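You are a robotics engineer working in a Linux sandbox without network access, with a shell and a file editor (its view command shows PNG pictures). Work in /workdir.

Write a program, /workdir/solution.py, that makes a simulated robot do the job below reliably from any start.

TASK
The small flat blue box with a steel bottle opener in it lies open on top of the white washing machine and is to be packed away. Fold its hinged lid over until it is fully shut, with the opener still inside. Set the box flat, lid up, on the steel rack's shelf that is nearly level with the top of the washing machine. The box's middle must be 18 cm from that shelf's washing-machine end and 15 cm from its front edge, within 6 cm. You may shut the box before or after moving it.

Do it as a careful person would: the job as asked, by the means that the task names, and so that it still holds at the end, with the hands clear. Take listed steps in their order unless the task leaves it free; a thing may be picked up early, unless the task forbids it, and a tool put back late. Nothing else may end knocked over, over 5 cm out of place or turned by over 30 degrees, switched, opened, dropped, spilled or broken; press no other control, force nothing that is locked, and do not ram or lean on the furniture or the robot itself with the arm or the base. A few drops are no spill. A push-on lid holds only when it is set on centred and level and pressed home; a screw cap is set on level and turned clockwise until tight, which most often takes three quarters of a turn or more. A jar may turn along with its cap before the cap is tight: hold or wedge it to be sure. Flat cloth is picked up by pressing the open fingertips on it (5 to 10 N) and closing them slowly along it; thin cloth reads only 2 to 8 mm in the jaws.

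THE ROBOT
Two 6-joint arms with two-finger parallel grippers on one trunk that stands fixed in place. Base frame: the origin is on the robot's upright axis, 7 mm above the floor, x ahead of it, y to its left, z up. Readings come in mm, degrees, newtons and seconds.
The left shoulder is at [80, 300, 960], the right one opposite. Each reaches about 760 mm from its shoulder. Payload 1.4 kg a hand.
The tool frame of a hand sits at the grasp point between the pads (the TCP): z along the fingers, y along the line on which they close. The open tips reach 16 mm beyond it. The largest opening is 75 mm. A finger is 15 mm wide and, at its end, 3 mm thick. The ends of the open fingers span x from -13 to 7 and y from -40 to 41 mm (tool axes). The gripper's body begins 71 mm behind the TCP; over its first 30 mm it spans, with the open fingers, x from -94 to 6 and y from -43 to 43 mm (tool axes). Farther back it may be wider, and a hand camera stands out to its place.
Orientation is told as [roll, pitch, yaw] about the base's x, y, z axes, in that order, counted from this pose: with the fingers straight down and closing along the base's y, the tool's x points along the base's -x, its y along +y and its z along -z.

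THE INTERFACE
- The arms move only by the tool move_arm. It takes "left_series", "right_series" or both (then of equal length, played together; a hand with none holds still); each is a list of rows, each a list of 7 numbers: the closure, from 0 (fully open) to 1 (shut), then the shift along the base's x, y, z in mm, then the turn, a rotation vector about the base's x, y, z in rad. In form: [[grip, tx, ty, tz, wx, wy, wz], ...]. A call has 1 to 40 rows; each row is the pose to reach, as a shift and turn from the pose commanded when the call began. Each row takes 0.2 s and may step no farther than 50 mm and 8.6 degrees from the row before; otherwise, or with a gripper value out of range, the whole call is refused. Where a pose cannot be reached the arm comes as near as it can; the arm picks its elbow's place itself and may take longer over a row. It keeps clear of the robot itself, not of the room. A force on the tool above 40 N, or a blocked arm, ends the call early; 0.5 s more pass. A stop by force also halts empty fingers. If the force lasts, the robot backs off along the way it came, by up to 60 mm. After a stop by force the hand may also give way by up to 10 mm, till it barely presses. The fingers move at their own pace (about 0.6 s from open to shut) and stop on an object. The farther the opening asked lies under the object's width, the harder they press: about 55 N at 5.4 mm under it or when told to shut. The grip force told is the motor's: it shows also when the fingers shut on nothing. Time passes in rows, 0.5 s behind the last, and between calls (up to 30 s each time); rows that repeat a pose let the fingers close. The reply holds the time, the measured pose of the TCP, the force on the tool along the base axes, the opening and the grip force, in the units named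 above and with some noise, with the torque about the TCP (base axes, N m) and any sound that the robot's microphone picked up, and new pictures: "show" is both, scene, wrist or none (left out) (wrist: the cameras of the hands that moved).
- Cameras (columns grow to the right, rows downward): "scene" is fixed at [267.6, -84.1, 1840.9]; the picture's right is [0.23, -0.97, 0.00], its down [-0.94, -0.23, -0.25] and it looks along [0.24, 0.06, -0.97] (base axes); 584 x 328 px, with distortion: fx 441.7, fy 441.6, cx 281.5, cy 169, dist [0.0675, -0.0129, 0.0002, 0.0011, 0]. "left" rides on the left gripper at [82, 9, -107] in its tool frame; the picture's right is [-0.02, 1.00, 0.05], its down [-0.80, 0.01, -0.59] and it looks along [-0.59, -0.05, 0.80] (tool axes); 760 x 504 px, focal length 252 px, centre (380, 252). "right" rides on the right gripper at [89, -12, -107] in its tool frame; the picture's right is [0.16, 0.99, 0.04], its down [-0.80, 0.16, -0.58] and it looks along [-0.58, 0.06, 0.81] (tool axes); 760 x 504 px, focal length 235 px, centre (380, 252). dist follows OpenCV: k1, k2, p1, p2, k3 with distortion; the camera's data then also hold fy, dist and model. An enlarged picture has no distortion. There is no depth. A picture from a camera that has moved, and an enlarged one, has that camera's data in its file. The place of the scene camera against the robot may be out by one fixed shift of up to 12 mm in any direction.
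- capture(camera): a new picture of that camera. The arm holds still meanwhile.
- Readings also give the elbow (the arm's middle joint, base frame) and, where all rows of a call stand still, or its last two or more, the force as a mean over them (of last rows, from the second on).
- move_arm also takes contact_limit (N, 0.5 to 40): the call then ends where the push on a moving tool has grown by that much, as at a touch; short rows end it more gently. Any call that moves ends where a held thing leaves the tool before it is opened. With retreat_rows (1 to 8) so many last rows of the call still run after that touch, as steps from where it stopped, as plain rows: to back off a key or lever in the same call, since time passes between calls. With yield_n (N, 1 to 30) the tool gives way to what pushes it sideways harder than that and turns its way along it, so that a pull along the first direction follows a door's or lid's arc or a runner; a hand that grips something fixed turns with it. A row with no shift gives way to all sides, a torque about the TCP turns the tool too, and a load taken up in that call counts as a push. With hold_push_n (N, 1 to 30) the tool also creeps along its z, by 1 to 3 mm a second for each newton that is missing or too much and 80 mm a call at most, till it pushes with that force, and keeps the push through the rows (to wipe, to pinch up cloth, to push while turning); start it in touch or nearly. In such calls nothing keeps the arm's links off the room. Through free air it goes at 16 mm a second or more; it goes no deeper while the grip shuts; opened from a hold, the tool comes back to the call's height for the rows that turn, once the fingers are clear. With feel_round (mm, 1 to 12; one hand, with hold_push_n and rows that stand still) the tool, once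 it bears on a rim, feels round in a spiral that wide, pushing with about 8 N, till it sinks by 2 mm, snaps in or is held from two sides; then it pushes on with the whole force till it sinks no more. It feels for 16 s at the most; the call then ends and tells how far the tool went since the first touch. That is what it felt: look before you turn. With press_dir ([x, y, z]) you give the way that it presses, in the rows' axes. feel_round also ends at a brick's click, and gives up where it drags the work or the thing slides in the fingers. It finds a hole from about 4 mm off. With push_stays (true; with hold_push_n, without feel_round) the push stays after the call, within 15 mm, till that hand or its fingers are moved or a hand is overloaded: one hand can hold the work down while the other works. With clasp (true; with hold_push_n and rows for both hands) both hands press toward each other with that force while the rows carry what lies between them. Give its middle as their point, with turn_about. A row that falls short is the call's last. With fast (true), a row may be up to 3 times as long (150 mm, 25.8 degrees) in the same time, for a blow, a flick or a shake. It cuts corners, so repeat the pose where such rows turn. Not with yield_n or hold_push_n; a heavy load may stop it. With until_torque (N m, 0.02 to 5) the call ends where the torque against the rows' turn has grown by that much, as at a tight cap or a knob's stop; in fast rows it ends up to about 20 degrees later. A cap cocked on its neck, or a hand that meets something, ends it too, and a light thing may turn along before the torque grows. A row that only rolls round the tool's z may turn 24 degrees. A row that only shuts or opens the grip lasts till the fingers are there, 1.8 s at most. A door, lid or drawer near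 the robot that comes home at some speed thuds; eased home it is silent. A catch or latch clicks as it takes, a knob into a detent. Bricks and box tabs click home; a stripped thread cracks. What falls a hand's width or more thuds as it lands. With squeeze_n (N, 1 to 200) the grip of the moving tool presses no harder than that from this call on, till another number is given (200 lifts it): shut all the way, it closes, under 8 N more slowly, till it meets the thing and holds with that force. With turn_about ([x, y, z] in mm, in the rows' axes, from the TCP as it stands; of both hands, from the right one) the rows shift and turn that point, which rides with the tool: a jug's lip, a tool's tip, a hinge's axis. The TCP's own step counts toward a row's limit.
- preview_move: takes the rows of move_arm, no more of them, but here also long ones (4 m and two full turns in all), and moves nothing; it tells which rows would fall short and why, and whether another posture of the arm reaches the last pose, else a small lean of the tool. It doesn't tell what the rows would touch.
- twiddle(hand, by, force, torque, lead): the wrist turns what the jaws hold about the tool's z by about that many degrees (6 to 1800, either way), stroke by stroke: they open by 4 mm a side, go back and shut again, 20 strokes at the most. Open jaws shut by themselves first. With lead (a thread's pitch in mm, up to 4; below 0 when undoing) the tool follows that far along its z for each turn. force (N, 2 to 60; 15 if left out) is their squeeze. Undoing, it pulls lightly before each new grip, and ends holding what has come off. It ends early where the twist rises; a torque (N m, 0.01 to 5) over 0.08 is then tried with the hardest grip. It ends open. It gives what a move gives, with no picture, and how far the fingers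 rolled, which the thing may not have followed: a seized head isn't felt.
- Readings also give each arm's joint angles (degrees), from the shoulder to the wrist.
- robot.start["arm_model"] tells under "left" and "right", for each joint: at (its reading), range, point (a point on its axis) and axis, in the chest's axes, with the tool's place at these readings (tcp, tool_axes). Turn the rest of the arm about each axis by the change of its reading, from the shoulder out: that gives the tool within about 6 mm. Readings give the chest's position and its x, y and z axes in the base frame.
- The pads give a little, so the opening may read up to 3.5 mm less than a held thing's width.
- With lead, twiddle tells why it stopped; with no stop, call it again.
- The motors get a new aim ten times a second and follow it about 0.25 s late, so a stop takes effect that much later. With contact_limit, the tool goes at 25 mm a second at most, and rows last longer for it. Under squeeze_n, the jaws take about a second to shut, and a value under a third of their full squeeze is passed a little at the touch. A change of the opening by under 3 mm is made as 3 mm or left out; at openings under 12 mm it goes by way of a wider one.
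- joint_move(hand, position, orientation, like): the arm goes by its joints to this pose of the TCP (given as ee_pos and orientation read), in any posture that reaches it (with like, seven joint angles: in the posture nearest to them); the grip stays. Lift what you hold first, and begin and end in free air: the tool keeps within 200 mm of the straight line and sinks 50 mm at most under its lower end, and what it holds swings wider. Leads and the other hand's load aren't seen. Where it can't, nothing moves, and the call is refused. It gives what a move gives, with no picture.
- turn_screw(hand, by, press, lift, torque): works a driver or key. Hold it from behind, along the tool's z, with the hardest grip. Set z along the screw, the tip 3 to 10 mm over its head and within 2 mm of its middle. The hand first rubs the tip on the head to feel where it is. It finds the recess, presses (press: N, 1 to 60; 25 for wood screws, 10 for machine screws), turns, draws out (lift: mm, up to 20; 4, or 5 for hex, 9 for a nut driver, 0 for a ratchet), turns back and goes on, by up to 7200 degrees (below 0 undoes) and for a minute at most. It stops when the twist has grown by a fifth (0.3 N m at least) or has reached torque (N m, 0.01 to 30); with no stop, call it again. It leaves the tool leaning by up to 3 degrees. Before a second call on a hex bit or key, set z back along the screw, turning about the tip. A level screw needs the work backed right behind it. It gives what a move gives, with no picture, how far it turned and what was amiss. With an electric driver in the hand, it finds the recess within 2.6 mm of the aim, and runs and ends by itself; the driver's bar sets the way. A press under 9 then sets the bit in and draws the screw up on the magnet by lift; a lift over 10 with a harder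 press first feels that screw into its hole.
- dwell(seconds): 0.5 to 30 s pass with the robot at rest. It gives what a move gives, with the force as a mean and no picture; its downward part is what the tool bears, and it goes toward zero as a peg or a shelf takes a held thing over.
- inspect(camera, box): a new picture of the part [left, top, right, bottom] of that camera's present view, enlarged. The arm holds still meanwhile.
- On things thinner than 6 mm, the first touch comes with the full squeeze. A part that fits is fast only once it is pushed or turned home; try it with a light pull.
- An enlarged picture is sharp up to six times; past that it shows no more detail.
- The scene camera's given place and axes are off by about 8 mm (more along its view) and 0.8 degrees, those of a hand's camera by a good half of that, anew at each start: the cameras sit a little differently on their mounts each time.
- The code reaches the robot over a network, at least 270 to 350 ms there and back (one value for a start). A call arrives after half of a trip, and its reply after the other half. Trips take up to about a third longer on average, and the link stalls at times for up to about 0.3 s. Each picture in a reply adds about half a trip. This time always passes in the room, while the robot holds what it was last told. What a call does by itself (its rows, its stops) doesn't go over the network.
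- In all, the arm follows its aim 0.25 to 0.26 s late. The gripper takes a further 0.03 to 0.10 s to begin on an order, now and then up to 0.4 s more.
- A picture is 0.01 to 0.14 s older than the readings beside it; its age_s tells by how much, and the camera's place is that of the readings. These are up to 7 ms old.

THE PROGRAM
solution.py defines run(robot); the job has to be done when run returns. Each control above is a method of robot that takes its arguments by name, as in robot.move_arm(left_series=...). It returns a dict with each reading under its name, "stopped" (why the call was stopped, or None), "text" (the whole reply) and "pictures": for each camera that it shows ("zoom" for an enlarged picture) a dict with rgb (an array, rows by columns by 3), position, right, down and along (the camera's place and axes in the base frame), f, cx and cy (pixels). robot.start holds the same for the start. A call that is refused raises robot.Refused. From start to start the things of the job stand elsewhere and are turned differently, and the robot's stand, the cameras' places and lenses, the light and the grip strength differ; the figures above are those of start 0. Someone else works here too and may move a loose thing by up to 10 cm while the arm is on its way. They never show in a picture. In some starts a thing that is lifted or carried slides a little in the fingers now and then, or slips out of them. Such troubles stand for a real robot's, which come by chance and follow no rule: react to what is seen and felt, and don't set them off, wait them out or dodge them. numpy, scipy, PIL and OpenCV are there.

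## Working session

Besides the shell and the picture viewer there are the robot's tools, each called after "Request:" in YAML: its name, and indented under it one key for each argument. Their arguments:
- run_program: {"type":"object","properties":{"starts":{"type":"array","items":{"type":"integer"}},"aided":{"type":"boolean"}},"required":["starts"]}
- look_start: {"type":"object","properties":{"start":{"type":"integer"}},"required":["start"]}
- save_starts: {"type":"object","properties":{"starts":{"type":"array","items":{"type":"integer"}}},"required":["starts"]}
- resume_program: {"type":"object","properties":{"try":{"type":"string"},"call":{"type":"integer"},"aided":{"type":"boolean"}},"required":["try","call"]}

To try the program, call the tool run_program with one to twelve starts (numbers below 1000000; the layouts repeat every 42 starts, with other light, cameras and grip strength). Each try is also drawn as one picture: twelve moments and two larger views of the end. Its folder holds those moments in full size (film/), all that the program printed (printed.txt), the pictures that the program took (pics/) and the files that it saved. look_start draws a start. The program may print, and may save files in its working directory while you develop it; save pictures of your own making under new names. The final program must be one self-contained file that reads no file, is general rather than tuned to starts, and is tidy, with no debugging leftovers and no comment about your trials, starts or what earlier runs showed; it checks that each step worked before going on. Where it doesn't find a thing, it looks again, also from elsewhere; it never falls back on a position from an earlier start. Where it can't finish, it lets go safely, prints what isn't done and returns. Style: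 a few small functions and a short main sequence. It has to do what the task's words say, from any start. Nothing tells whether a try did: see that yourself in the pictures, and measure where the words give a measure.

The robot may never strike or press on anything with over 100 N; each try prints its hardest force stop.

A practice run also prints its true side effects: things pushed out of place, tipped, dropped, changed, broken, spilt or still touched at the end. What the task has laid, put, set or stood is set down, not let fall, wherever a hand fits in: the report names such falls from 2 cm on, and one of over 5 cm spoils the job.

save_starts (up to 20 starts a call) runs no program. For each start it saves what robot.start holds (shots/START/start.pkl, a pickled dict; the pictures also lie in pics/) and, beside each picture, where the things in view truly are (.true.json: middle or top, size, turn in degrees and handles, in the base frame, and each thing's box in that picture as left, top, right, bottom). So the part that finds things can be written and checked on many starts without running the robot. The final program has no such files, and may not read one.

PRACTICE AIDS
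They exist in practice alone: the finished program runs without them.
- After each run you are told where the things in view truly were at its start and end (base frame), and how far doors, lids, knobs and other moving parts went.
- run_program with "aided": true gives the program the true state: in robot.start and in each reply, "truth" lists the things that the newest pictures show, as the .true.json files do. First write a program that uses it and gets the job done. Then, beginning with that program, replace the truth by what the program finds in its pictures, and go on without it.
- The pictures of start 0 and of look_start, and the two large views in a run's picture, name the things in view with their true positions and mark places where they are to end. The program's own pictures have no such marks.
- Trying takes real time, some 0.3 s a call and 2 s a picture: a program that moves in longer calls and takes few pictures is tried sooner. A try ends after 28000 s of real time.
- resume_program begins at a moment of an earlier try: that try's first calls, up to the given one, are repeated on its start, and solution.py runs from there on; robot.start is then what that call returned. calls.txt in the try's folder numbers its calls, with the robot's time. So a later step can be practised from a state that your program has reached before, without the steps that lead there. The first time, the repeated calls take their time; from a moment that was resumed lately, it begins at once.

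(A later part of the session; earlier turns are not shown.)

```bash
cd /workdir/dev && cat p3.py
```

```text
# ---------------------------------------------------------------- the arms and their elbow room

SIDES = {"left": 1, "right": -1}
TCP = np.array([44, 0, 166.3])
LIMITS = np.array([[-148, -88, 14, -88, -88, -118], [148, 118, 175, 88, 88, 118]])
STIFFNESS = np.array([80, 80, 80, 20, 10, 10])      # of the joints, N m per rad
PARKED = np.array([100, -10, 120, 60, 0, 0])        # for the left arm
TRUNK = np.array([                                  # as the left arm has it
    [[-70, -420, 0], [180, 420, 893]],              # the plate that bears the arms
    [[-60, -30, 0], [0, 30, 1600]],                 # the neck
    [[-120, -130, 1420], [80, 130, 1700]],          # the head
    [[-60, -700, 0], [130, -200, 1350]]], float)    # the other arm, parked

# Balls (x, y, z, radius) that fill the upper arm, the forearm, the wrist and the hand.
LINK_BALLS = [
    np.linspace([0, 0, 60, 48], [0, 0, 264, 48], 4),
    np.r_[[[-50, 0, 25, 48]], np.linspace([-60, 0, 70, 36], [-60, 0, 210, 33], 4)],
    np.array([[0, 18, 0, 36], [0, -18, 0, 36], [-35, 0, 35, 34], [-66, 0, 74, 38]]),
    np.r_[grid(-44, 0, (-175, -125), 36), grid((-76, -44, -12), (-30, 30), -85, 24),
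          [[94, 0, -116, 28], [50, 0, -114, 14], [20, 0, -114, 14]]]]


def finger_balls(opening):
    return np.concatenate([grid(x, (-opening / 2 - r, opening / 2 + r), z, r)
                           for x, z, r in ((-5, 2, 1), ((-5, -35), -25, 6), ((-12, -38, -64), -55, 13))])


def joints_of(side, reply):
    first, second, _, *others = reply[side + "_joint angles"]
    return (np.r_[first, second, others] - [0, 0, 0, 0, 90, 0]) * np.where([1, 0, 0, 0, 1, 1], -SIDES[side], 1)


def links(side, joints):
    q = np.moveaxis(joints, -1, 0)
    upper = shift(60, 300 * SIDES[side], 960) @ turn(Z, q[0]) @ shift(20, 0, 0) @ turn(Y, q[1])
    fore = upper @ shift(0, 0, 264) @ turn(Y, q[2])
    wrist = fore @ shift(-60, 0, 245) @ turn(Y, q[3])
    return upper, fore, wrist, wrist @ shift(0, 0, 74) @ turn(X, q[4]) @ turn(Z, q[5]) @ shift(*TCP)


def tool_pose(side, joints):
    return links(side, joints)[-1]


def joints_for(side, tool):
    """The joint angles for a pose of the tool; nan where it is too far."""
    x, y, z = np.moveaxis((tool @ shift(*-TCP))[..., :3, 3] - [60, 300 * SIDES[side], 960], -1, 0)
    yaw = np.arctan2(y, x)
    tool = turn(Z, -np.degrees(yaw)) @ tool
    pitch = np.arctan2(tool[..., X, Z], tool[..., Z, Z])
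    out, up = np.hypot(x, y) - 20 - 74 * np.sin(pitch), z - 74 * np.cos(pitch)
    upper, fore = 264, np.hypot(60, 245)
    cosine = (out ** 2 + up ** 2 - upper ** 2 - fore ** 2) / (2 * upper * fore)
    bend = np.arccos(np.where(abs(cosine) < 1, cosine, np.nan))
    shoulder = np.arctan2(out, up) - np.arctan2(fore * np.sin(bend), upper + fore * cosine)
    elbow = bend + np.arctan2(60, 245)
    roll, twist = -np.arcsin(tool[..., Y, Z].clip(-1, 1)), np.arctan2(tool[..., Y, X], tool[..., Y, Y])
    return wrap(np.degrees(np.stack([yaw, shoulder, elbow, pitch - shoulder - elbow, roll, twist], -1)))


def block_distance(points, blocks):
    points, nearest = np.float32(np.moveaxis(points, -1, 0)).copy(), np.inf
    for low, high in np.float32(blocks):
        gaps = np.array([np.maximum(a - p, p - b) for p, a, b in zip(points, low, high)])
        nearest = np.minimum(nearest, norm(gaps.clip(0), axis=0) + gaps.max(0).clip(None, 0))
    return nearest


def box_distance(points, box):
    """The distance from the box's two trays, the base and the lid."""
    nearest = np.inf
    for pose, floor in ((box.pose, 0), (box.lid_pose(), TOP)):
        x, y, z = np.moveaxis(apply(inv(pose), points) / box.size, -1, 0)
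        x, y = abs(x) - HALF_LENGTH + CORNER, abs(y) - HALF_WIDTH + CORNER
        out = np.hypot(x.clip(0), y.clip(0)) + np.maximum(x, y).clip(None, 0) - CORNER
        beyond = (abs(z - (floor + RIM) / 2) - abs(floor - RIM) / 2).clip(0)
        nearest = np.minimum(nearest, np.minimum(np.hypot(out, beyond), np.hypot(out.clip(0), z - floor)))
    return nearest * box.size


def nearness(gap):
    """1 at a touch, and next to nothing from 30 mm on."""
    return np.exp(-gap.clip(0) / 8) - gap.clip(None, 0) / 8


def arm_risk(room, side, joints, opening, box=None):
    """How near postures come to touching anything or to a joint's stop. From 1 on they won't do."""
    margin = np.minimum(joints - LIMITS[0], LIMITS[1] - joints)
    risk, valid = np.full(joints.shape[:-1], 99.), (margin > -5).all(-1)
    frames = links(side, joints[valid])
    balls = LINK_BALLS + [finger_balls(opening)]
    centres = np.concatenate([apply(frames[min(i, 3)], b[:, :3]) for i, b in enumerate(balls)], -2)
    gap = np.minimum(block_distance(apply(inv(room), centres), OBSTACLES),
                     block_distance(centres * [1, SIDES[side], 1], TRUNK))
    own = block_distance(apply(inv(frames[0]), centres[:, 11:]), [[[-50, -50, -70], [50, 50, 264]]])
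    gap[:, 11:] = np.minimum(gap[:, 11:], own)
    if box:
        gap = np.minimum(gap, box_distance(centres, box))
    risk[valid] = norm(nearness(gap - np.concatenate(balls)[:, 3]), axis=-1) + nearness(2 * margin[valid]).sum(-1)
    return risk


def box_risk(room, box):
    """How near a box, or each of an array of them, comes to touching the furniture or the robot."""
    points = np.concatenate(box.points(*(shell[::2] for shell in SHELLS)), -2)
    gap = np.minimum(block_distance(apply(inv(room), points), OBSTACLES), block_distance(points, TRUNK))
    return nearness(gap.min(-1) - 8)


# ---------------------------------------------------------------- planning

LIFT = 40           # how high the box is carried
STANDOFF = 65       # how far from its work a hand stops to look
FALLS_SHUT = 50     # an angle from which the lid sinks by itself
STAYS_OPEN = 92     # and one from which it can't
FINGERTIPS = np.array([-3, 0, 16])


@dataclass
class Grasp:
    on_lid: bool
    point: tuple        # on the box at size 1
    axes: np.ndarray    # the tool's

    @property
    def opening(self):
        return 75 if self.on_lid else 44

    def tool(self, box, back=0):
        """The tool's pose at the box, or drawn back from it."""
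        frame = box.lid_pose() if self.on_lid else box.pose
        return frame @ shift(*np.multiply(self.point, box.size)) @ self.axes @ shift(0, 0, -back)

    def fits(self, box):
        balls = np.r_[LINK_BALLS[-1], finger_balls(self.opening)]
        centres = apply(self.tool(box), balls[:, :3])
        return (np.minimum(box_distance(centres, box), centres[:, Z] - box.pose[Z, 3]) > balls[:, 3] + 8).all()


def all_grasps():
    """Pinches of the base's sloping walls, and grips across the lid's thickness."""
    walls = [(False, (x, -64, 28), turn(X, 187)) for x in (-55, 55)]
    walls += [(False, (99 * s, y, 28), turn(Z, 90 * s) @ turn(X, 187)) for s, y in grid((-1, 1), (-25, 5))]
    edges = [(True, (x, y, 57), turn(Z, way) @ turn(X, -90))
             for s in (-1, 1) for x, y, way in ((50 * s, -42, 0), (70 * s, -35, 45 * s), (77 * s, -15, 90 * s))]
    return [Grasp(on_lid, point, axes @ turn(Y, pitch) @ turn(Z, flip)) for on_lid, point, axes in walls + edges
            for pitch, flip in grid((-20, 0, 20) if on_lid else (-45, -35, -20, 0, 20, 35, 45), (0, 180))]


def lifted(box):
    return Box(shift(0, 0, LIFT) @ box.pose, box.size, WIDE_OPEN)


def left_of_post(room, side, joints, box):
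    """Whether the arm passes left of the post on its way to the box."""
    chain = np.array([(inv(room) @ frame)[..., :2, 3] for frame in (*links(side, joints), box.pose)])
    chain = (chain - FURNITURE[0, :, :2].mean(0)) @ [1, 1j]
    return np.angle(chain[1:] * chain[:-1].conj()).sum(0) < 0


@dataclass
class Stroke:
    risk: float
    side: str
    tools: np.ndarray


def plan_stroke(room, boxes, points, tip=FINGERTIPS):
    """The best way to lead a tip, given in the shut hand's frame, through points while the box is
    as in boxes. points has a row for each stage and a column for each choice."""
    pitch, roll, twist = grid(range(90, 181, 15), range(-60, 61, 30), range(-90, 91, 30)).T
    strokes = []
    for side, sign in SIDES.items():
        x, y, _ = points[0].mean(0) - [60, 300 * sign, 0]
        axes = turn(Z, np.degrees(np.arctan2(y, x))) @ turn(Y, pitch) @ turn(X, roll) @ turn(Z, twist)
        tools = (shift(*points.transpose(2, 0, 1))[:, :, None] @ axes @ shift(*-tip)).reshape(len(boxes), -1, 4, 4)
        paths = joints_for(side, tools)
        risk = np.max([arm_risk(room, side, joints, 0, box) for joints, box in zip(paths, boxes)], 0)
        best = np.argmin(risk + 0.2 * tools[0, :, Z, Z])
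        strokes.append(Stroke(risk[best], side, tools[:, best]))
    return min(strokes, key=attrgetter("risk"))


def plan_swing(room, box, angle):
    """A stroke that pushes the lid over to an angle, from which it goes on by its own weight."""
    lead, y, z = (14, -36, TOP) if angle < box.lid else (-14, -45, RIM)
    angles = np.linspace(box.lid + lead, angle, 4)
    points = [apply(replace(box, lid=a).lid_pose(), grid((-60, 0, 60), y, z) * box.size) for a in angles]
    return plan_stroke(room, [replace(box, lid=a - lead) for a in angles], np.array(points))


def plan_press(room, box):
    """A stroke down to just above the folded lid, by its catch."""
    points = [apply(box.pose, grid((-30, 0, 30), -38, TOP + above) * box.size) for above in (STANDOFF, 15)]
    return plan_stroke(room, [replace(box, lid=0)] * 2, np.array(points))


def shutting_risk(room, box):
    return max(plan_swing(room, box, FALLS_SHUT).risk, plan_press(room, box).risk)


def shortest_way(nodes, risk_of, spread):
    """The cheapest chain of straight moves from the first node to the second."""
    lengths = norm((nodes - nodes[:, None]) / spread, axis=-1)
    a, b = np.nonzero(np.triu(lengths <= np.sort(lengths)[:, :10].max(1), 1) | (np.arange(len(nodes)) < 2))
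    costs = np.zeros_like(lengths)
    costs[a, b] = lengths[a, b] * (1 + 20 * risk_of(np.linspace(nodes[a], nodes[b], 16)).mean(0)) + 1e-3
    after, chain = dijkstra(costs, directed=False, indices=1, return_predecessors=True)[1], [0]
    while chain[-1] != 1:
        chain.append(after[chain[-1]])
    return nodes[chain]


def relaxed(path, risk_of, spread):
    """The path pulled taut and away from all that it comes near."""
    def whole(x):
        return np.r_[path[:1], x.reshape(-1, len(spread)) * spread, path[-1:]]

    def cost(x):
        steps = np.diff(whole(x) / spread, axis=0)
        risk = 3 * risk_of(whole(x)[1:-1, None] + 1e-3 * np.r_[[0 * spread], np.diag(spread)])
        slope = (risk[:, 1:] - risk[:, :1]) / 1e-3 - 2 * tension * np.diff(steps, axis=0)
        return tension * (steps ** 2).sum() + risk[:, 0].sum(), slope.ravel()

    tension = 4 * len(path) / (1 + norm(np.diff(path / spread, axis=0), axis=1).sum()) ** 1.5
    x = (path[1:-1] / spread).ravel()
    return whole(minimize(cost, x, jac=True, method="L-BFGS-B", options={"maxfun": 80}).x)


def find_route(start, end, risk_of, spread):
    """A clear path between two postures or places; spread is how far each coordinate may stray."""
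    ends, spread = np.array([start, end]), np.array(spread, float)
    for count in (0, 40, 150, 400):
        nodes = np.linspace(start, end, 8 * count) + RNG.normal(size=(8 * count, len(spread))) * spread
        nodes = RNG.permutation(nodes[risk_of(nodes) < 0.5])[:count]
        path = along(shortest_way(np.r_[ends, nodes], risk_of, spread), np.linspace(0, 1, 40), spread)
        path = relaxed(path, risk_of, spread)
        risk = risk_of(np.linspace(path[:-1], path[1:], 4)).max(0)
        if (risk < (0.8 if count > 100 else 0.3) + np.interp(range(39), [0, 12, 26, 38], [risk[0], 0, 0, risk[-1]])).all():
            return path
    raise Setback("there is no clear way for the arm")


def plan_carry(room, side, grasp, box, target):
    """Postures that carry the box, level, from above where it stands to above its target."""
    def carried(places):
        boxes = Box(level(places), box.size, WIDE_OPEN)
        return boxes, joints_for(side, grasp.tool(boxes))

    def risk_of(places):
        boxes, joints = carried(places)
        return arm_risk(room, side, joints, 20) + box_risk(room, boxes)

    ends = np.array([place_of(lifted(b).pose) for b in (box, target)])
    held = inv(grasp.tool(lifted(box))) @ lifted(box).pose
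    direct = tool_pose(side, np.linspace(*carried(ends)[1], 20)) @ held
    ends[:, 3] = np.unwrap([place_of(pose)[3] for pose in direct], period=360)[[0, -1]]
    return carried(find_route(*ends, risk_of, [130, 100, 40, 30]))[1]


@dataclass
class Leg:
    cost: float     # with all that follows
    side: str
    grasp: Grasp
    target: Box


class Transfers:
    """For each place where the box can stand, what it takes to get it from there to the goal.
    A leg of the way is made with one hand and one grasp. A hold is that hand and grasp, with the
    arm passing either right or left of the post."""

    def __init__(self, room, size):
        yaws = range(-180, 180, 15)
        goals = grid(GOAL[X] + [0, -15, 15], GOAL[Y] + [0, -15, 15], 0, yaws)
        places = np.r_[goals, grid(range(70, 400, 45), range(70, 300, 45), 0, yaws),
                       grid(range(30, 400, 45), range(-330, -149, 45), MACHINE_TOP, yaws)]
        self.room, self.boxes = room, Box(room @ level(places), size, WIDE_OPEN)
        self.grips = [(side, grasp) for side in SIDES for grasp in all_grasps()
                      if grasp.fits(Box(np.eye(4), size, WIDE_OPEN))]
        self.effort = np.array([1 + 0.4 * grasp.on_lid + np.where(np.eye(2), 0, self.round_the_post(side))
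                                for side, grasp in self.grips])
        self.risks = self.risks_at(self.boxes) + box_risk(room, lifted(self.boxes))
        self.risks[self.risks >= 1] = np.inf
        shutting = [shutting_risk(room, Box(pose, size, WIDE_OPEN)) for pose in self.boxes.pose[:len(yaws)]]
        self.to_go = np.full(len(places), np.inf)
        self.to_go[:len(goals)] = np.resize(shutting, len(goals)) + norm(goals[:, :3] - GOAL, axis=1) / 80
        self.to_go[self.to_go >= 1] = np.inf
        for _ in range(3):
            onward = (self.effort + (self.risks + self.to_go).min(-1)[:, None]).min(-1)
            self.to_go = np.minimum(self.to_go, (self.risks + onward[..., None]).min((0, 1)))

    def round_the_post(self, side):
        """The extra cost of carrying the box round the front of the post."""
        return 0.8 if norm(self.room[:2, 3] - [60, 300 * SIDES[side]]) > 400 else np.inf

    def risks_at(self, box):
        """For each hold, the risk of taking up or setting down the box."""
        risks = []
        for side, grasp in self.grips:
            joints = joints_for(side, np.array([grasp.tool(box), grasp.tool(box, STANDOFF), grasp.tool(lifted(box))]))
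            risk = arm_risk(self.room, side, joints, grasp.opening).max(0)
            left = left_of_post(self.room, side, joints[0], box)
            risks.append([np.where(left, np.inf, risk), np.where(left, risk, np.inf)])
        return np.array(risks)

    def next_legs(self, box):
        """The legs that can begin where the box stands, the best first."""
        legs = []
        for (side, grasp), taking, effort, setting in zip(self.grips, self.risks_at(box), self.effort, self.risks):
            if taking.min() < 1.2 and grasp.fits(box) and (grasp.on_lid or box.lid > STAYS_OPEN):
                for costs in taking.min() + effort[taking.argmin(), :, None] + setting + self.to_go:
                    target = replace(self.boxes, pose=self.boxes.pose[costs.argmin()])
                    legs.append(Leg(costs.min(), side, grasp, target))
        return sorted((leg for leg in legs if leg.cost < np.inf), key=attrgetter("cost"))
```

```bash
cd /workdir/dev && cat p4.py plog.py
```

```text
# ---------------------------------------------------------------- acting

BRISK, STEADY, SLOW = 36, 20, 12    # top speeds, in mm a row
BOX_WEIGHT = 2.5                    # N


class Arm:
    def __init__(self, robot, side):
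        self.robot, self.side, self.reply = robot, side, robot.start
        self.aim, self.opening = self.joints, 75
        self.error = np.eye(4)      # from where the hand truly is to where it is read

    @property
    def joints(self):
        return joints_of(self.side, self.reply)

    @property
    def tool(self):
        return tool_pose(self.side, self.joints)

    @property
    def width(self):
        return self.reply[self.side + "_gripper_width"]

    def send(self, postures):
        postures = np.clip(postures, LIMITS[0] + 1, LIMITS[1] - 1)
        start, tools = tool_pose(self.side, self.aim), tool_pose(self.side, postures)
        turns = Rotation.from_matrix((tools @ inv(start))[:, :3, :3]).as_rotvec()
        rows = np.c_[np.full(len(tools), 1 - self.opening / 75), (tools - start)[:, :3, 3], turns]
        self.reply, self.aim = self.robot.move_arm(**{self.side + "_series": rows.tolist()}), postures[-1]
        log_move(self, rows)  #D
        if self.reply["stopped"] or "out of reach" in self.reply["text"]:
            self.aim = self.joints
            raise Setback(f"the {self.side} arm stopped short ({self.reply['stopped'] or 'out of reach'})")

    def follow(self, path, speed):
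        """Goes along a path of postures, easing in and out of every call."""
        path = along(np.r_[[self.aim], path], np.linspace(0, 1, 500))
        steps = norm(np.diff(tool_pose(self.side, path), axis=0) * [200, 200, 200, 1], axis=(1, 2))
        lengths = np.r_[0, np.cumsum(np.maximum(steps, 5 * abs(np.diff(path, axis=0)).max(1)))]
        calls = int(1.6 * lengths[-1] / speed / 38) + 1
        rows = int(1.6 * lengths[-1] / speed / calls) + 2
        eased = np.sin(np.linspace(0, np.pi / 2, rows + 1)[1:]) ** 2
        for call in range(calls):
            self.send(np.transpose([np.interp((call + eased) / calls * lengths[-1], lengths, q) for q in path.T]))

    def settle(self, posture, within=3):
        """Aims beyond a posture till the soft joints are there."""
        for _ in range(4):
            if norm((self.tool - tool_pose(self.side, posture)) * [60, 60, 60, 1]) < within:
                break
            self.send([posture + (self.aim - self.joints).clip(-8, 8)])

    def posture_for(self, tool):
        """The readings at which the hand truly has this pose, as nearly as the joints allow."""
        def miss(joints):
            return ((tool_pose(self.side, joints) - self.error @ tool) * [30, 30, 30, 1]).ravel()
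        low, high = LIMITS + [[3], [-3]]
        return least_squares(miss, self.joints.clip(low + 1, high - 1), bounds=(low, high)).x

    def reach(self, tool):
        posture = self.posture_for(tool)
        self.follow([posture], SLOW)
        self.settle(posture)

    def grip(self, opening):
        self.opening = opening
        self.send([self.aim] * 4)

    def strain(self, postures, point, force):
        """How far beyond postures to aim, so that a point of the hand pulls upward with a force."""
        def height(joints):
            return (tool_pose(self.side, joints) @ shift(*point))[..., Z, 3] / 1000
        postures = np.asarray(postures)[..., None, :]
        levers = (height(postures + np.eye(6)) - height(postures)) / np.radians(1)
        return np.degrees(force * levers / STIFFNESS)


class Job:
    """The robot and what it knows of the room and the box."""

    def __init__(self, robot):
        self.robot, self.arms = robot, {side: Arm(robot, side) for side in SIDES}
        (_, self.room, self.scene_error), *_ = find_room(robot.start["pictures"])
        self.box, self.transfers = None, None
        with suppress(Setback):
            self.box = search_box([self.scene_outline(robot.start["pictures"]["scene"])], self.room)[0].box
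        log_room(self)  #D

    def scene_outline(self, picture):
        fix = inv(self.scene_error)
        axes = {name: fix[:3, :3] @ picture[name] for name in ("right", "down", "along")}
        return Outline({**picture, **axes, "position": apply(fix, picture["position"])[0]}, self.room, False)

    def hand_outline(self, side):
        return Outline(self.robot.capture(camera=side)["pictures"][side], self.room, True)

    def travel(self, side, posture, opening):
        arm = self.arms[side]
        widest, arm.opening = max(arm.opening, opening), opening
        path = find_route(arm.joints, posture, lambda joints: arm_risk(self.room, side, joints, widest, self.box),
                          [30, 35, 40, 40, 30, 40])
        arm.follow(path[1:], BRISK)

    def park(self, *sides):
        for side in sides:
            parked = PARKED * [SIDES[side], 1, 1, 1, 1, 1]
            if norm(self.arms[side].aim - parked) > 10:
                self.travel(side, parked, self.arms[side].opening)

    def bring(self, side, tool, opening):
        """Brings one hand to a pose, with the other arm out of the way."""
        self.park(*SIDES.keys() - {side})
        self.travel(side, joints_for(side, tool), opening)
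        return self.arms[side]

    def off_goal(self):
        return norm((inv(self.room) @ self.box.pose)[:3, 3] - GOAL)


def scene_close_up(job):
    """The box's outline in an enlarged scene picture."""
    picture = job.robot.capture(camera="scene")["pictures"]["scene"]
    pixels, size = job.scene_outline(picture).pixels, picture["rgb"].shape[1::-1]
    frame = np.clip([pixels.min(0) - 40, pixels.max(0) + 40], 0, size).astype(int).ravel().tolist()
    return job.scene_outline(job.robot.inspect(camera="scene", box=frame)["pictures"]["zoom"])


def look_from_afar(job, spot):
    view = plan_stroke(job.room, [job.box], spot[None, None], tip=np.array([0, 0, 240]))
    if view.risk >= 1:
        raise Setback("no hand can look there")
    job.bring(view.side, view.tools[0], 0)
    return job.hand_outline(view.side)


def find_box(job):
    """Looks for the box with the scene camera and a hand's, from more places if need be."""
    job.park(*SIDES)
    outlines, spots = [], list(apply(job.room, np.array([GOAL + [0, 0, 70], [110, -240, 140], [220, -40, 110]])))
    if job.box:
        spots.insert(0, job.box.pose[:3, 3] + [0, 0, 70])
    with suppress(Setback):
        outlines.append(scene_close_up(job))
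        sighting = search_box(outlines, job.room)[0]
        log_box(job, "scene", sighting)  #D
        if sighting.match > 0.7:
            job.box = sighting.box
            spots.insert(0, job.box.pose[:3, 3] + [0, 0, 70])
    for spot in spots:
        with suppress(Setback):
            sighting = search_box([look_from_afar(job, spot)] + outlines, job.room)[0]
            log_box(job, "afar", sighting)  #D
            if sighting.match > 0.55 and sighting.stray < 0.05:
                job.box = sighting.box
                return
    raise Setback("the box is not to be found")


def look_closely(job, arm):
    """Finds the box in the camera of a hand that is about to touch it."""
    sighting = fit_box([job.hand_outline(arm.side)], job.box, [10, 10, 3, 3, 0.002, 2])
    log_box(job, "close", sighting)  #D
    moved = norm((sighting.box.pose - job.box.pose) * [100, 0, 0, 1])
    if sighting.match < 0.3 or sighting.stray > 0.05 or moved > 30 or abs(sighting.box.lid - job.box.lid) > 12:
        raise Setback("the box is not as it was")
    job.box, arm.error = sighting.box, sighting.error


def begin_stroke(job, stroke):
    """Brings the shut hand to a stroke's start. Gives the arm and the poses for the box as it is."""
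    if stroke.risk >= 1.5:
        raise Setback("the lid is out of reach")
    planned = job.box.pose
    arm = job.bring(stroke.side, stroke.tools[0], 0)
    look_closely(job, arm)
    return arm, job.box.pose @ inv(planned) @ stroke.tools


def swing_lid(job, angle, ends_at):
    arm, tools = begin_stroke(job, plan_swing(job.room, job.box, angle))
    arm.reach(tools[0])
    path = [arm.posture_for(tool) for tool in tools[1:]]
    arm.follow(path, SLOW)
    job.box = replace(job.box, lid=ends_at)
    look_closely(job, arm)


def press_lid(job):
    """Presses the folded lid harder and harder till its catch clicks."""
    arm, (above, near) = begin_stroke(job, plan_press(job.room, job.box))
    arm.reach(near)
    touch = arm.posture_for(shift(0, 0, -15) @ near)
    for force in range(4, 35, 5):
        arm.follow([touch + arm.strain(touch, FINGERTIPS, -force)], SLOW)
        touch = arm.joints if force == 4 else touch
        clicked = "click" in str(arm.reply.get("heard"))
        if clicked:
            break
    arm.follow([touch, arm.posture_for(above)], STEADY)
    if not clicked:
        raise Setback("the catch has not clicked")
    job.box = replace(job.box, lid=0)
    look_closely(job, arm)


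def choose_leg(job):
    for leg in job.transfers.next_legs(job.box)[:12]:
        with suppress(Setback):
            plan_carry(job.room, leg.side, leg.grasp, job.box, leg.target)
            log_leg(job, leg)  #D
            return leg
    raise Setback("no grasp gets the box to its place")


def check_grip(arm, grasp):
    if not (20 < arm.width < 40 if grasp.on_lid else 0.8 < arm.width < 10):
        raise Setback("the box is not in the jaws")


def carry_box(job):
    """Takes the box one leg of its way and sets it down."""
    leg = choose_leg(job)
    grasp = leg.grasp
    arm = job.bring(leg.side, grasp.tool(job.box, STANDOFF), grasp.opening)
    for back in (STANDOFF / 2, 0):
        look_closely(job, arm)
        arm.reach(grasp.tool(job.box, back))
    path = plan_carry(job.room, leg.side, grasp, job.box, leg.target)
    misread = arm.posture_for(grasp.tool(job.box)) - joints_for(leg.side, grasp.tool(job.box))
    log("misread", misread.round(1))  #D
    arm.grip(0)
    check_grip(arm, grasp)
    log_true(job, "gripped", job.box)  #D

    middle = (inv(grasp.tool(leg.target)) @ leg.target.pose @ shift(0, 25, 50))[:3, 3]
    aims = path + misread + arm.strain(path, middle, BOX_WEIGHT)
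    arm.follow([arm.posture_for(grasp.tool(replace(job.box, lid=WIDE_OPEN))), aims[0]], SLOW)
    arm.settle(path[0] + misread, 6)
    check_grip(arm, grasp)
    log_true(job, "lifted", lifted(job.box), arm, path[0] + misread)  #D
    arm.follow(aims[2:], STEADY)
    log_true(job, "over", lifted(leg.target), arm, path[-1] + misread)  #D
    check_grip(arm, grasp)

    down = joints_for(leg.side, grasp.tool(leg.target)) + misread
    arm.follow([down + arm.strain(down, middle, -1)], SLOW)
    log_true(job, "down", leg.target, arm, down)  #D
    job.box, arm.error = leg.target, arm.tool @ inv(grasp.tool(leg.target))
    arm.send([arm.joints])
    arm.grip(grasp.opening)
    arm.follow([arm.posture_for(grasp.tool(job.box, back)) for back in (STANDOFF / 2, STANDOFF)], SLOW)
    look_closely(job, arm)


def move_box(job):
    """Does the next thing that gets the box nearer to its place."""
    job.transfers = job.transfers or Transfers(job.room, job.box.size)

    def cost(box):
        return min([leg.cost for leg in job.transfers.next_legs(box)], default=99)

    if job.box.lid < STAYS_OPEN:
        risk = plan_swing(job.room, job.box, WIDE_OPEN).risk
        if risk < 1 and cost(replace(job.box, lid=WIDE_OPEN)) + risk + 0.1 < cost(job.box):
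            return swing_lid(job, WIDE_OPEN, WIDE_OPEN)
    carry_box(job)


def run(robot):
    robot = log_robot(robot)  #D
    job = Job(robot)
    try:
        find_box(job)
        for _ in range(6):
            if job.off_goal() < 35 and shutting_risk(job.room, job.box) < 1.5:
                break
            move_box(job)
        swing_lid(job, FALLS_SHUT, 2)
        press_lid(job)
        job.park(*SIDES)
        print("Done")
    except Setback as setback:
        print("SETBACK", setback)


# ---- dev logging
np.set_printoptions(suppress=True, linewidth=220, precision=1)
LOG = open("log.txt", "w")
STATE = {}
def log(*a): print(*a, file=LOG, flush=True)
class LogRobot:
    def __init__(self, r): self.r = r; self.start = r.start; self.Refused = r.Refused; self.n = 0; self.see(r.start)
    def see(self, r):
        for t in r.get("truth") or []: STATE[t["name"]] = t
    def __getattr__(self, name):
        def f(**k):
            r = getattr(self.r, name)(**k); self.n += 1; self.see(r); STATE["n"] = self.n; STATE["t"] = r.get("time", STATE.get("t"))
            return r
        return f
def log_robot(r): return LogRobot(r)
def tbox():
    b = STATE.get("lunch box")
    if not b: return None
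    k = max(b["size"]) / 204
    return Box(level([*b["centre"][:2], b["centre"][2] - 21 * k, b["yaw"]]), k, STATE["lunch box lid"]["now"])
def terr(box):
    t = tbox()
    if t is None: return ""
    d = place_of(box.pose) - place_of(t.pose); d[3] = wrap(d[3])
    return f"ERR {d} size {100*(box.size-t.size):.1f} lid {box.lid-t.lid:.1f} tilt {STATE['lunch box'].get('tilt')}"
def log_move(arm, rows):
    r = arm.reply
    extra = [l for l in r["text"].splitlines() if not l.startswith(("left_", "right_", "time", "chest", "truth"))]
    log(f"  {STATE['n']} t{r['time']:.0f} {arm.side[0]} n{len(rows)} lag {(arm.tool - tool_pose(arm.side, arm.aim))[:3, 3]} dq {arm.joints - arm.aim} F {np.array(r[arm.side + '_wrist_force']).round()} w {arm.width}", r.get("heard", ""), r["stopped"] or "", str(extra)[:300] if extra else "")
def log_room(job): log("room", place_of(job.room), "box", job.box and (place_of(inv(job.room) @ job.box.pose), terr(job.box)))
def log_box(job, tag, s):
    log(STATE.get("n"), tag, place_of(inv(job.room) @ s.box.pose), f"size {s.box.size:.3f} lid {s.box.lid:.0f} match {s.match:.2f} stray {s.stray:.2f} rot", np.degrees(Rotation.from_matrix(s.error[:3, :3]).as_rotvec()), "sh", (s.error @ s.box.pose - s.box.pose)[:3, 3], terr(s.box))
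def log_leg(job, l): log("LEG", l.side, "lid" if l.grasp.on_lid else "wall", np.array(l.grasp.point), f"{l.cost:.2f}", place_of(inv(job.room) @ l.target.pose), "q", joints_for(l.side, l.grasp.tool(job.box)))
def log_true(job, tag, box, arm=None, q=None):
    if tbox() is not None:
        job.robot.capture(camera=arm.side if arm else "scene")
    log(STATE.get("n"), tag, terr(box), "" if arm is None else (arm.tool - tool_pose(arm.side, q))[:3, 3])
```

```bash
cd /workdir && ls; ls runs 2>/dev/null | tail -3; d=$(ls -d */*014* 2>/dev/null | head -1); echo $d; ls $d; cut -c1-150 $d/log.txt | sed "s/\['.*//" | head -120
```

```text
dev
pics
runs
shots
solution.py
start0
009_start0
010_start0
014_start5
runs/014_start5
calls.txt
film
film.png
log.txt
pics
printed.txt
solution.py
room [406.8  29.3 781.2  -3.6] box (array([ 158.3, -306. ,   70.4,   68.4]), 'ERR [  56.6  -28.1   -2.3 -171.2] size 5.6 lid 27.0 tilt 0')
  1 t20 l n35 lag [ 0.4  2.8 -0. ] dq [-0.4  0.5 -0.4 -0.2 -0.2  0.1] F [-0.  3.  0.] w 74.9   ["left joints allow a turn about the tool's z of: [120.
  2 t28 r n35 lag [-1.  -3.5  0.7] dq [ 0.1  0.4 -0.5 -0.3  0.2 -0.2] F [ 0. -2.  1.] w 74.9   ["right joints allow a turn about the tool's z of: [120
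4 scene [  77.  -267.1   70.1 -119.9] size 1.060 lid 82 match 0.57 stray 0.02 rot [-0.   0.1 -0. ] sh [-2.  -0.6  0.1] ERR [-22.1  15.9  -2.6   0.5] s
  5 t37 l n31 lag [-1.3  1.1 -1.4] dq [ 0.2 -0.2  0.5 -0.2 -0.   0.1] F [-5.  1. -5.] w 0.0   ["left joints allow a turn about the tool's z of: [150.0
  6 t44 l n31 lag [0.7 2.2 3.3] dq [ 0.2 -0.5  0.1  0.4  0.4 -0. ] F [-0.  1.  2.] w 0.0   ["left joints allow a turn about the tool's z of: [170.0, -
7 afar [  90.7 -285.1   72.9 -119.6] size 1.054 lid 74 match 0.63 stray 0.00 rot [ 0.1 -0.2 -0. ] sh [6.6 4.1 0.1] ERR [-9.6 -2.9  0.2  0.8] size 0.0 
  8 t57 l n32 lag [ 0.9 -0.3  0.5] dq [-0.   0.2 -0.3  0.1  0.1 -0.1] F [-1. -0. -1.] w 0.0   ["left joints allow a turn about the tool's z of: [150.0
  9 t65 l n32 lag [0.2 2.5 2.5] dq [-0.5 -0.1 -0.5  0.  -0.6 -0.5] F [0. 0. 1.] w 0.0   ["left joints allow a turn about the tool's z of: [120.0, -120
  10 t72 r n30 lag [-2.6  1.4 -1. ] dq [-0.2 -0.4  0.4  0.2 -0.2  0.2] F [-2.  0. -1.] w 0.0   ["right joints allow a turn about the tool's z of: [170
  11 t78 r n30 lag [-1.2 -1.1  2.7] dq [-0.2 -0.6  0.2 -0.  -0.2  0.5] F [-6. -2. -2.] w 0.0   ["right joints allow a turn about the tool's z of: [200
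12 close [  88.9 -281.2   73.1 -120.2] size 1.054 lid 74 match 0.79 stray 0.00 rot [ 1.  -2.1 -0.4] sh [8.9 7.  3.2] ERR [-11.2   1.1   0.4   0.2] siz
  13 t81 r n4 lag [-0.3 -1.3 -0.3] dq [-0.2 -0.  -0.   0.2 -0.2 -0.3] F [ 0. -0.  1.] w 0.0   ["right joints allow a turn about the tool's z of: [200.
  14 t85 r n19 lag [-1.5  0.8  3.5] dq [ 0.3 -0.8  0.8 -0.6  0.6  0.5] F [-0. -0. -1.] w 0.0   ["right joints allow a turn about the tool's z of: [60.
15 close [  89.8 -282.2   73.7 -120.6] size 1.054 lid 104 match 0.82 stray 0.00 rot [ 0.4 -2.  -0.4] sh [10.8  1.8  2.5] ERR [-10.3   0.1   1.   -0.2]
LEG right wall [ 99. -25.  28.] 2.57 [ 165. -150.   70.  -45.] q [ -2.5  -1.2 132.8  14.8  12.5  30.1]
  16 t94 r n33 lag [ 0.5  0.6 -0.5] dq [ 0.   0.4 -0.3  0.2 -0.2 -0.2] F [3. 1. 1.] w 43.7   ["right joints allow a turn about the tool's z of: [80.0,
17 close [  99.8 -279.8   74.1 -121.6] size 1.054 lid 105 match 0.73 stray 0.00 rot [-0.6 -3.  -0.3] sh [12.1 -1.2 15.8] ERR [-4.2  1.8  1.4 -1.2] siz
  18 t97 r n8 lag [-3.2  2.  -0.6] dq [ 0.2 -0.5  0.4  0.4 -0.3 -0.2] F [-3.  0.  0.] w 43.7   ["right joints allow a turn about the tool's z of: [80.
  19 t98 r n1 lag [-4.1  2.4 -1.5] dq [ 0.3 -0.4  0.4  0.6 -0.2 -0.3] F [-3.  0. -1.] w 43.7   ["right joints allow a turn about the tool's z of: [80.
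20 close [ 103.5 -279.8   74.4 -121.7] size 1.054 lid 105 match 0.76 stray 0.00 rot [-0.6 -3.  -0.1] sh [ 7.1 -1.3 14. ] ERR [-0.5  1.5  1.7 -1.3] siz
  21 t101 r n6 lag [0.2 0.6 3.7] dq [ 0.3 -0.7 -0.   0.2  0.5  0.5] F [-1.  2.  2.] w 43.7   ["right joints allow a turn about the tool's z of: [80.0,
  22 t102 r n1 lag [-0.3  0.3  2.2] dq [ 0.3 -0.4 -0.   0.3  0.6  0.5] F [0. 0. 1.] w 43.7   ["right joints allow a turn about the tool's z of: [90.0,
misread [ 0.1 -1.8  0.7 -1.9  0.5 -0.1]
  23 t104 r n4 lag [0.6 0.6 2.5] dq [ 0.1 -0.4 -0.   0.1  0.1  0.7] F [-1.  1.  2.] w 2.7   ["right joints allow a turn about the tool's z of: [90.0, 
24 gripped ERR [-3.5 -1.5  1.7 -1.3] size 0.0 lid 0.2 tilt 0 
  25 t108 r n10 lag [-21.3  -1.9 -25. ] dq [-0.   1.4  1.7  3.   0.7 -0.6] F [ 0. -0. -6.] w 2.7   ["right joints allow a turn about the tool's z of: 
  26 t109 r n1 lag [-22.5  -3.  -27.6] dq [-0.1  1.5  1.7  3.7  0.7 -0.9] F [-3.  0. -6.] w 2.7   ["right joints allow a turn about the tool's z of: [
27 lifted ERR [ 1.5  0.5  6.7 -1.3] size 0.0 lid 0.0 tilt 2 [-2.3 -1.1 -1.2]
  28 t115 r n23 lag [-13.1  -8.9 -17.2] dq [-0.1  0.4  1.5  1.9  2.9 -0.6] F [-4.  0. -5.] w 2.7   ["right joints allow a turn about the tool's z of: 
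  29 t120 r n23 lag [ -3.5 -11.8 -13. ] dq [-0.2 -0.2  2.2 -0.2  3.4 -0.4] F [-8. -1. -6.] w 2.7   ["right joints allow a turn about the tool's z of: 
30 over ERR [-2.   4.3  1.3  0.4] size 0.0 lid 0.0 tilt 3 [-2.3 -5.3  0.7]
  31 t124 r n10 lag [-0.5  1.7  1.1] dq [-0.2  0.6 -1.2  1.  -1.3  0.3] F [ 9. -0.  2.] w 2.7   ["right joints allow a turn about the tool's z of: [15
32 down ERR [-3.   3.3 -2.7 -0.6] size 0.0 lid 0.0 tilt 0 [-1.7 -0.8 -4.4]
  33 t125 r n1 lag [-0.3 -0.4  0.5] dq [-0.1 -0.1  0.1  0.  -0.2  0.1] F [ 2. -0.  0.] w 2.7   ["right joints allow a turn about the tool's z of: [150
  34 t127 r n4 lag [-0.2 -0.9  0.4] dq [-0.1 -0.1  0.1  0.   0.   0.1] F [-0. -0.  0.] w 44.1   ["right joints allow a turn about the tool's z of: [15
  35 t130 r n10 lag [ 1.   1.  -7.9] dq [ 0.2  0.9  0.1 -0.4  0.4  0.3] F [ 7. -0.  1.] w 44.1   ["right joints allow a turn about the tool's z of: [1
36 close [ 165.4 -150.8   70.6  -44.3] size 1.054 lid 106 match 0.74 stray 0.00 rot [ 0.3 -2.6  0.4] sh [3.7 0.6 8.7] ERR [-2.6  2.4 -2.1  0.1] size 0
LEG left lid [-70 -35  57] 1.47 [150. 165.   0.  15.] q [-20.7  40.4  68.3   9.7  31.4  -2.2]
  37 t137 r n26 lag [ 1.4  1.  -3.3] dq [ 0.2  0.5 -0.1  0.1 -0.2 -0.2] F [ 5. -3.  2.] w 44.1   ["right joints allow a turn about the tool's z of: [1
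  38 t143 r n26 lag [ 0.5 -2.3 -0.1] dq [ 0.2  0.4 -0.3 -0.2 -0.1 -0.3] F [-1. -2.  0.] w 44.1   ["right joints allow a turn about the tool's z of: [1
  39 t150 l n28 lag [-3.5 -0.1  0.1] dq [ 0.2 -0.5  0.4  0.4 -0.3 -0.1] F [-3. -2. -1.] w 74.9   ["left joints allow a turn about the tool's z of: [12
  40 t156 l n28 lag [-1.4  2.8  3.6] dq [ 0.1 -0.9  0.6  0.1 -0.7 -0. ] F [-4.  1. -0.] w 74.9   ["left joints allow a turn about the tool's z of: [12
41 close [ 165.7 -157.7   71.9  -44.1] size 1.054 lid 105 match 0.82 stray 0.00 rot [-1.1 -2.9 -0.8] sh [ 2.8 -8.1 18.7] ERR [-2.8 -4.5 -0.8  0.3] siz
  42 t159 l n7 lag [-2.3  2.9  2.3] dq [ 0.2 -0.6  0.3  0.7  0.3  0.3] F [-4.  2. -1.] w 74.9   ["left joints allow a turn about the tool's z of: [120
  43 t160 l n1 lag [0.5 2.8 3.2] dq [ 0.3 -0.4  0.   0.1  0.2  0.3] F [-8.  3. -2.] w 74.9   ["left joints allow a turn about the tool's z of: [120.0,
  44 t161 l n1 lag [2.4 2.2 4.3] dq [ 0.2 -0.2 -0.2 -0.3 -0.1  0.2] F [ 4. -1.  2.] w 74.9   ["left joints allow a turn about the tool's z of: [120.0,
45 close [ 164.1 -160.6   73.   -44.2] size 1.054 lid 106 match 0.75 stray 0.00 rot [-1.5 -3.1 -1.1] sh [ 1.  -6.3 18.2] ERR [-4.5 -7.3  0.3  0.2] siz
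  46 t164 l n6 lag [-1.   3.1  4.1] dq [ 0.2 -0.7  0.3  0.3  0.2  0.4] F [-6.  4. -1.] w 74.9   ["left joints allow a turn about the tool's z of: [120
  47 t165 l n1 lag [-2.7  2.4  4. ] dq [ 0.1 -1.   0.7  0.4  0.1  0.6] F [0. 0. 0.] w 74.9   ["left joints allow a turn about the tool's z of: [120.0,
misread [-0.2 -2.5  2.8 -3.6  0.8  0.2]
  48 t167 l n4 lag [-1.2  3.8  1.7] dq [ 0.1 -0.8  0.5  0.8 -0.6  0.8] F [-6.  2. -1.] w 28.1   ["left joints allow a turn about the tool's z of: [120
49 gripped ERR [ 8.5 -7.3 -2.7  2.2] size 0.0 lid 0.8 tilt 2 
  50 t171 l n11 lag [ -0.7   8.2 -32. ] dq [ 0.1  1.1  1.3  3.  -1.9  1.8] F [ 3. -2. -1.] w 28.1   ["left joints allow a turn about the tool's z of: 
  51 t172 l n1 lag [  0.4   9.8 -36. ] dq [ 0.2  1.1  1.7  3.2 -2.4  1.9] F [-1.  0. -4.] w 28.1   ["left joints allow a turn about the tool's z of: [
52 lifted ERR [ 8.5 -8.3  1.3  2.2] size 0.0 lid 0.0 tilt 2 [ 0.3  1.9 -3.8]
  53 t181 l n39 lag [-14.2   2.7 -37.5] dq [-0.1  1.8  0.7  5.5 -0.4  1.7] F [ 4. -1. -3.] w 28.1   ["left joints allow a turn about the tool's z of: 
54 over ERR [25.8 11.6 28.3  3.4] size 0.0 lid 0.0 tilt 5 [ -6.5   0.2 -16.3]
  55 t185 l n12 lag [ 5.2  0.6 13.3] dq [ 0.1 -0.9 -0.7 -0.7  0.1  0.5] F [-1. -0.  6.] w 27.7   ["left joints allow a turn about the tool's z of: [14
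56 down ERR [ 6.8 10.6 -2.7  3.4] size 0.0 lid 0.0 tilt 1 [1.3 1.6 5.2]
  57 t186 l n1 lag [0.  0.4 0.7] dq [ 0.  -0.1  0.   0.  -0.1  0.1] F [-1. -0. -0.] w 27.7   ["left joints allow a turn about the tool's z of: [140.0,
  58 t188 l n4 lag [0.  0.4 0.7] dq [ 0.  -0.1  0.   0.  -0.1  0.1] F [ 1. -1.  0.] w 74.9   ["left joints allow a turn about the tool's z of: [140.0,
  59 t192 l n15 lag [2.8 0.7 1.8] dq [ 0.3  0.5 -0.3 -0.7  0.3  0.5] F [ 3.  1. -0.] w 74.9   ["left joints allow a turn about the tool's z of: [140.0
60 close [146.  162.7   1.5  14.1] size 1.054 lid 105 match 0.85 stray 0.00 rot [-1.4 -3.5 -2.2] sh [  2.1 -15.   29.9] ERR [ 2.8  8.6 -1.1  2.5] size
  61 t200 l n29 lag [-1.4  2.   1.6] dq [ 0.1 -0.8  0.5 -0.3 -0.7  0.1] F [-4. -0. -0.] w 0.0   ["left joints allow a turn about the tool's z of: [200
62 close [144.5 158.8   1.8  13.8] size 1.054 lid 106 match 0.87 stray 0.00 rot [ 1.3 -2.3 -1.4] sh [6.5 0.4 4.5] ERR [ 0.9  4.7 -0.9  2.2] size 0.0 l
  63 t202 l n4 lag [-1.1  2.1 -2.2] dq [ 0.3  0.4 -0.2  0.5 -0.3 -0.2] F [-1.  1. -1.] w 0.0   ["left joints allow a turn about the tool's z of: [190.
  64 t203 l n1 lag [-0.7  2.4 -4.2] dq [ 0.2  0.7 -0.3  0.5 -0.4 -0. ] F [ 1.  1. -1.] w 0.0   ["left joints allow a turn about the tool's z of: [190.
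  65 t208 l n20 lag [ 0.2  0.9 -0.6] dq [ 0.2  0.4 -0.3  0.3  0.4  0.4] F [2. 2. 1.] w 0.0   ["left joints allow a turn about the tool's z of: [220.0,
66 close [146.2 156.6   3.5  13.5] size 1.054 lid 3 match 0.73 stray 0.00 rot [-0.6 -0.5 -0.7] sh [ 3.4 -5.9 12.6] ERR [2.5 2.5 0.8 1.9] size 0.1 lid 
  67 t214 l n24 lag [-0.5  1.7  3.5] dq [ 0.3 -0.5  0.2  0.1  0.3 -0.4] F [-8.  2. -2.] w 0.0   ["left joints allow a turn about the tool's z of: [120
  68 t220 l n24 lag [0.2 1.3 3. ] dq [ 0.2 -0.3 -0.1  0.1  0.3 -0.4] F [-10.   5.  -3.] w 0.0   ["left joints allow a turn about the tool's z of: [30.
69 close [139.8 152.7   4.6  13.5] size 1.055 lid 3 match 0.71 stray 0.00 rot [-0.5 -4.4 -0.5] sh [14.6 -4.3  8.1] ERR [-4.1 -1.   1.9  1.9] size 0.1 
  70 t225 l n16 lag [-0.5  1.4 -7.3] dq [ 0.2  0.7  0.1 -0.1  0.2  0. ] F [ 9. -3.  1.] w 0.0   ["left joints allow a turn about the tool's z of: [30.
  71 t226 l n1 lag [ -0.9   2.5 -11.1] dq [0.3 1.2 0.  0.1 0.3 0.1] F [-1.  1. -2.] w 0.0   ["left joints allow a turn about the tool's z of: [30.0, -
  72 t227 l n1 lag [-0.7  2.3 -8.5] dq [ 0.3  1.  -0.2  0.4  0.3  0.1] F [ 3. -1. -0.] w 0.0   ["left joints allow a turn about the tool's z of: [30.0
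  73 t229 l n9 lag [ 6.1 -0.5 20.2] dq [ 0.1 -1.8 -0.7  0.1 -0.5  0.3] F [ 2. -1.  7.] w 0.0   ["left joints allow a turn about the tool's z of: [30.0
  74 t232 l n7 lag [23.4 -3.7 41.8] dq [ 0.  -3.4 -1.6 -2.3 -2.   0.6] F [-4.  1.  7.] w 0.0   ["left joints allow a turn about the tool's z of: [30.0
  75 t234 l n6 lag [37.9 -7.7 61.9] dq [-0.1 -5.  -2.7 -3.6 -3.1  0.8] F [ 2. -1. 13.] w 0.0   ["left joints allow a turn about the tool's z of: [30.0
  76 t236 l n6 lag [ 53.1 -10.3  77.4] dq [ 0.  -6.3 -3.8 -4.7 -4.   1. ] F [-5.  2. 16.] w 0.0 click  ["left joints allow a turn about the tool's z o
  77 t240 l n17 lag [-0.4  0.7 -8.9] dq [0.1 0.9 0.1 0.1 0.3 0.1] F [-4.  2. -4.] w 0.0   ["left joints allow a turn about the tool's z of: [30.0, -50
78 close [135.9 150.9   5.6  13.4] size 1.055 lid 1 match 0.71 stray 0.00 rot [-0.6 -4.3 -0.4] sh [16.  -3.4  7.5] ERR [-8.1 -2.6  2.9  1.8] size 0.1 
  79 t248 l n32 lag [ 1.5 -0.  -3.1] dq [-0.2  0.8 -0.4  0.2 -0.2  0.2] F [4. 2. 1.] w 0.0   ["left joints allow a turn about the tool's z of: [70.0, 
  80 t255 l n32 lag [ 0.3  3.2 -0.1] dq [-0.3  0.5 -0.4 -0.3 -0.1  0.1] F [0. 4. 0.] w 0.0   ["left joints allow a turn about the tool's z of: [120.0,
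```

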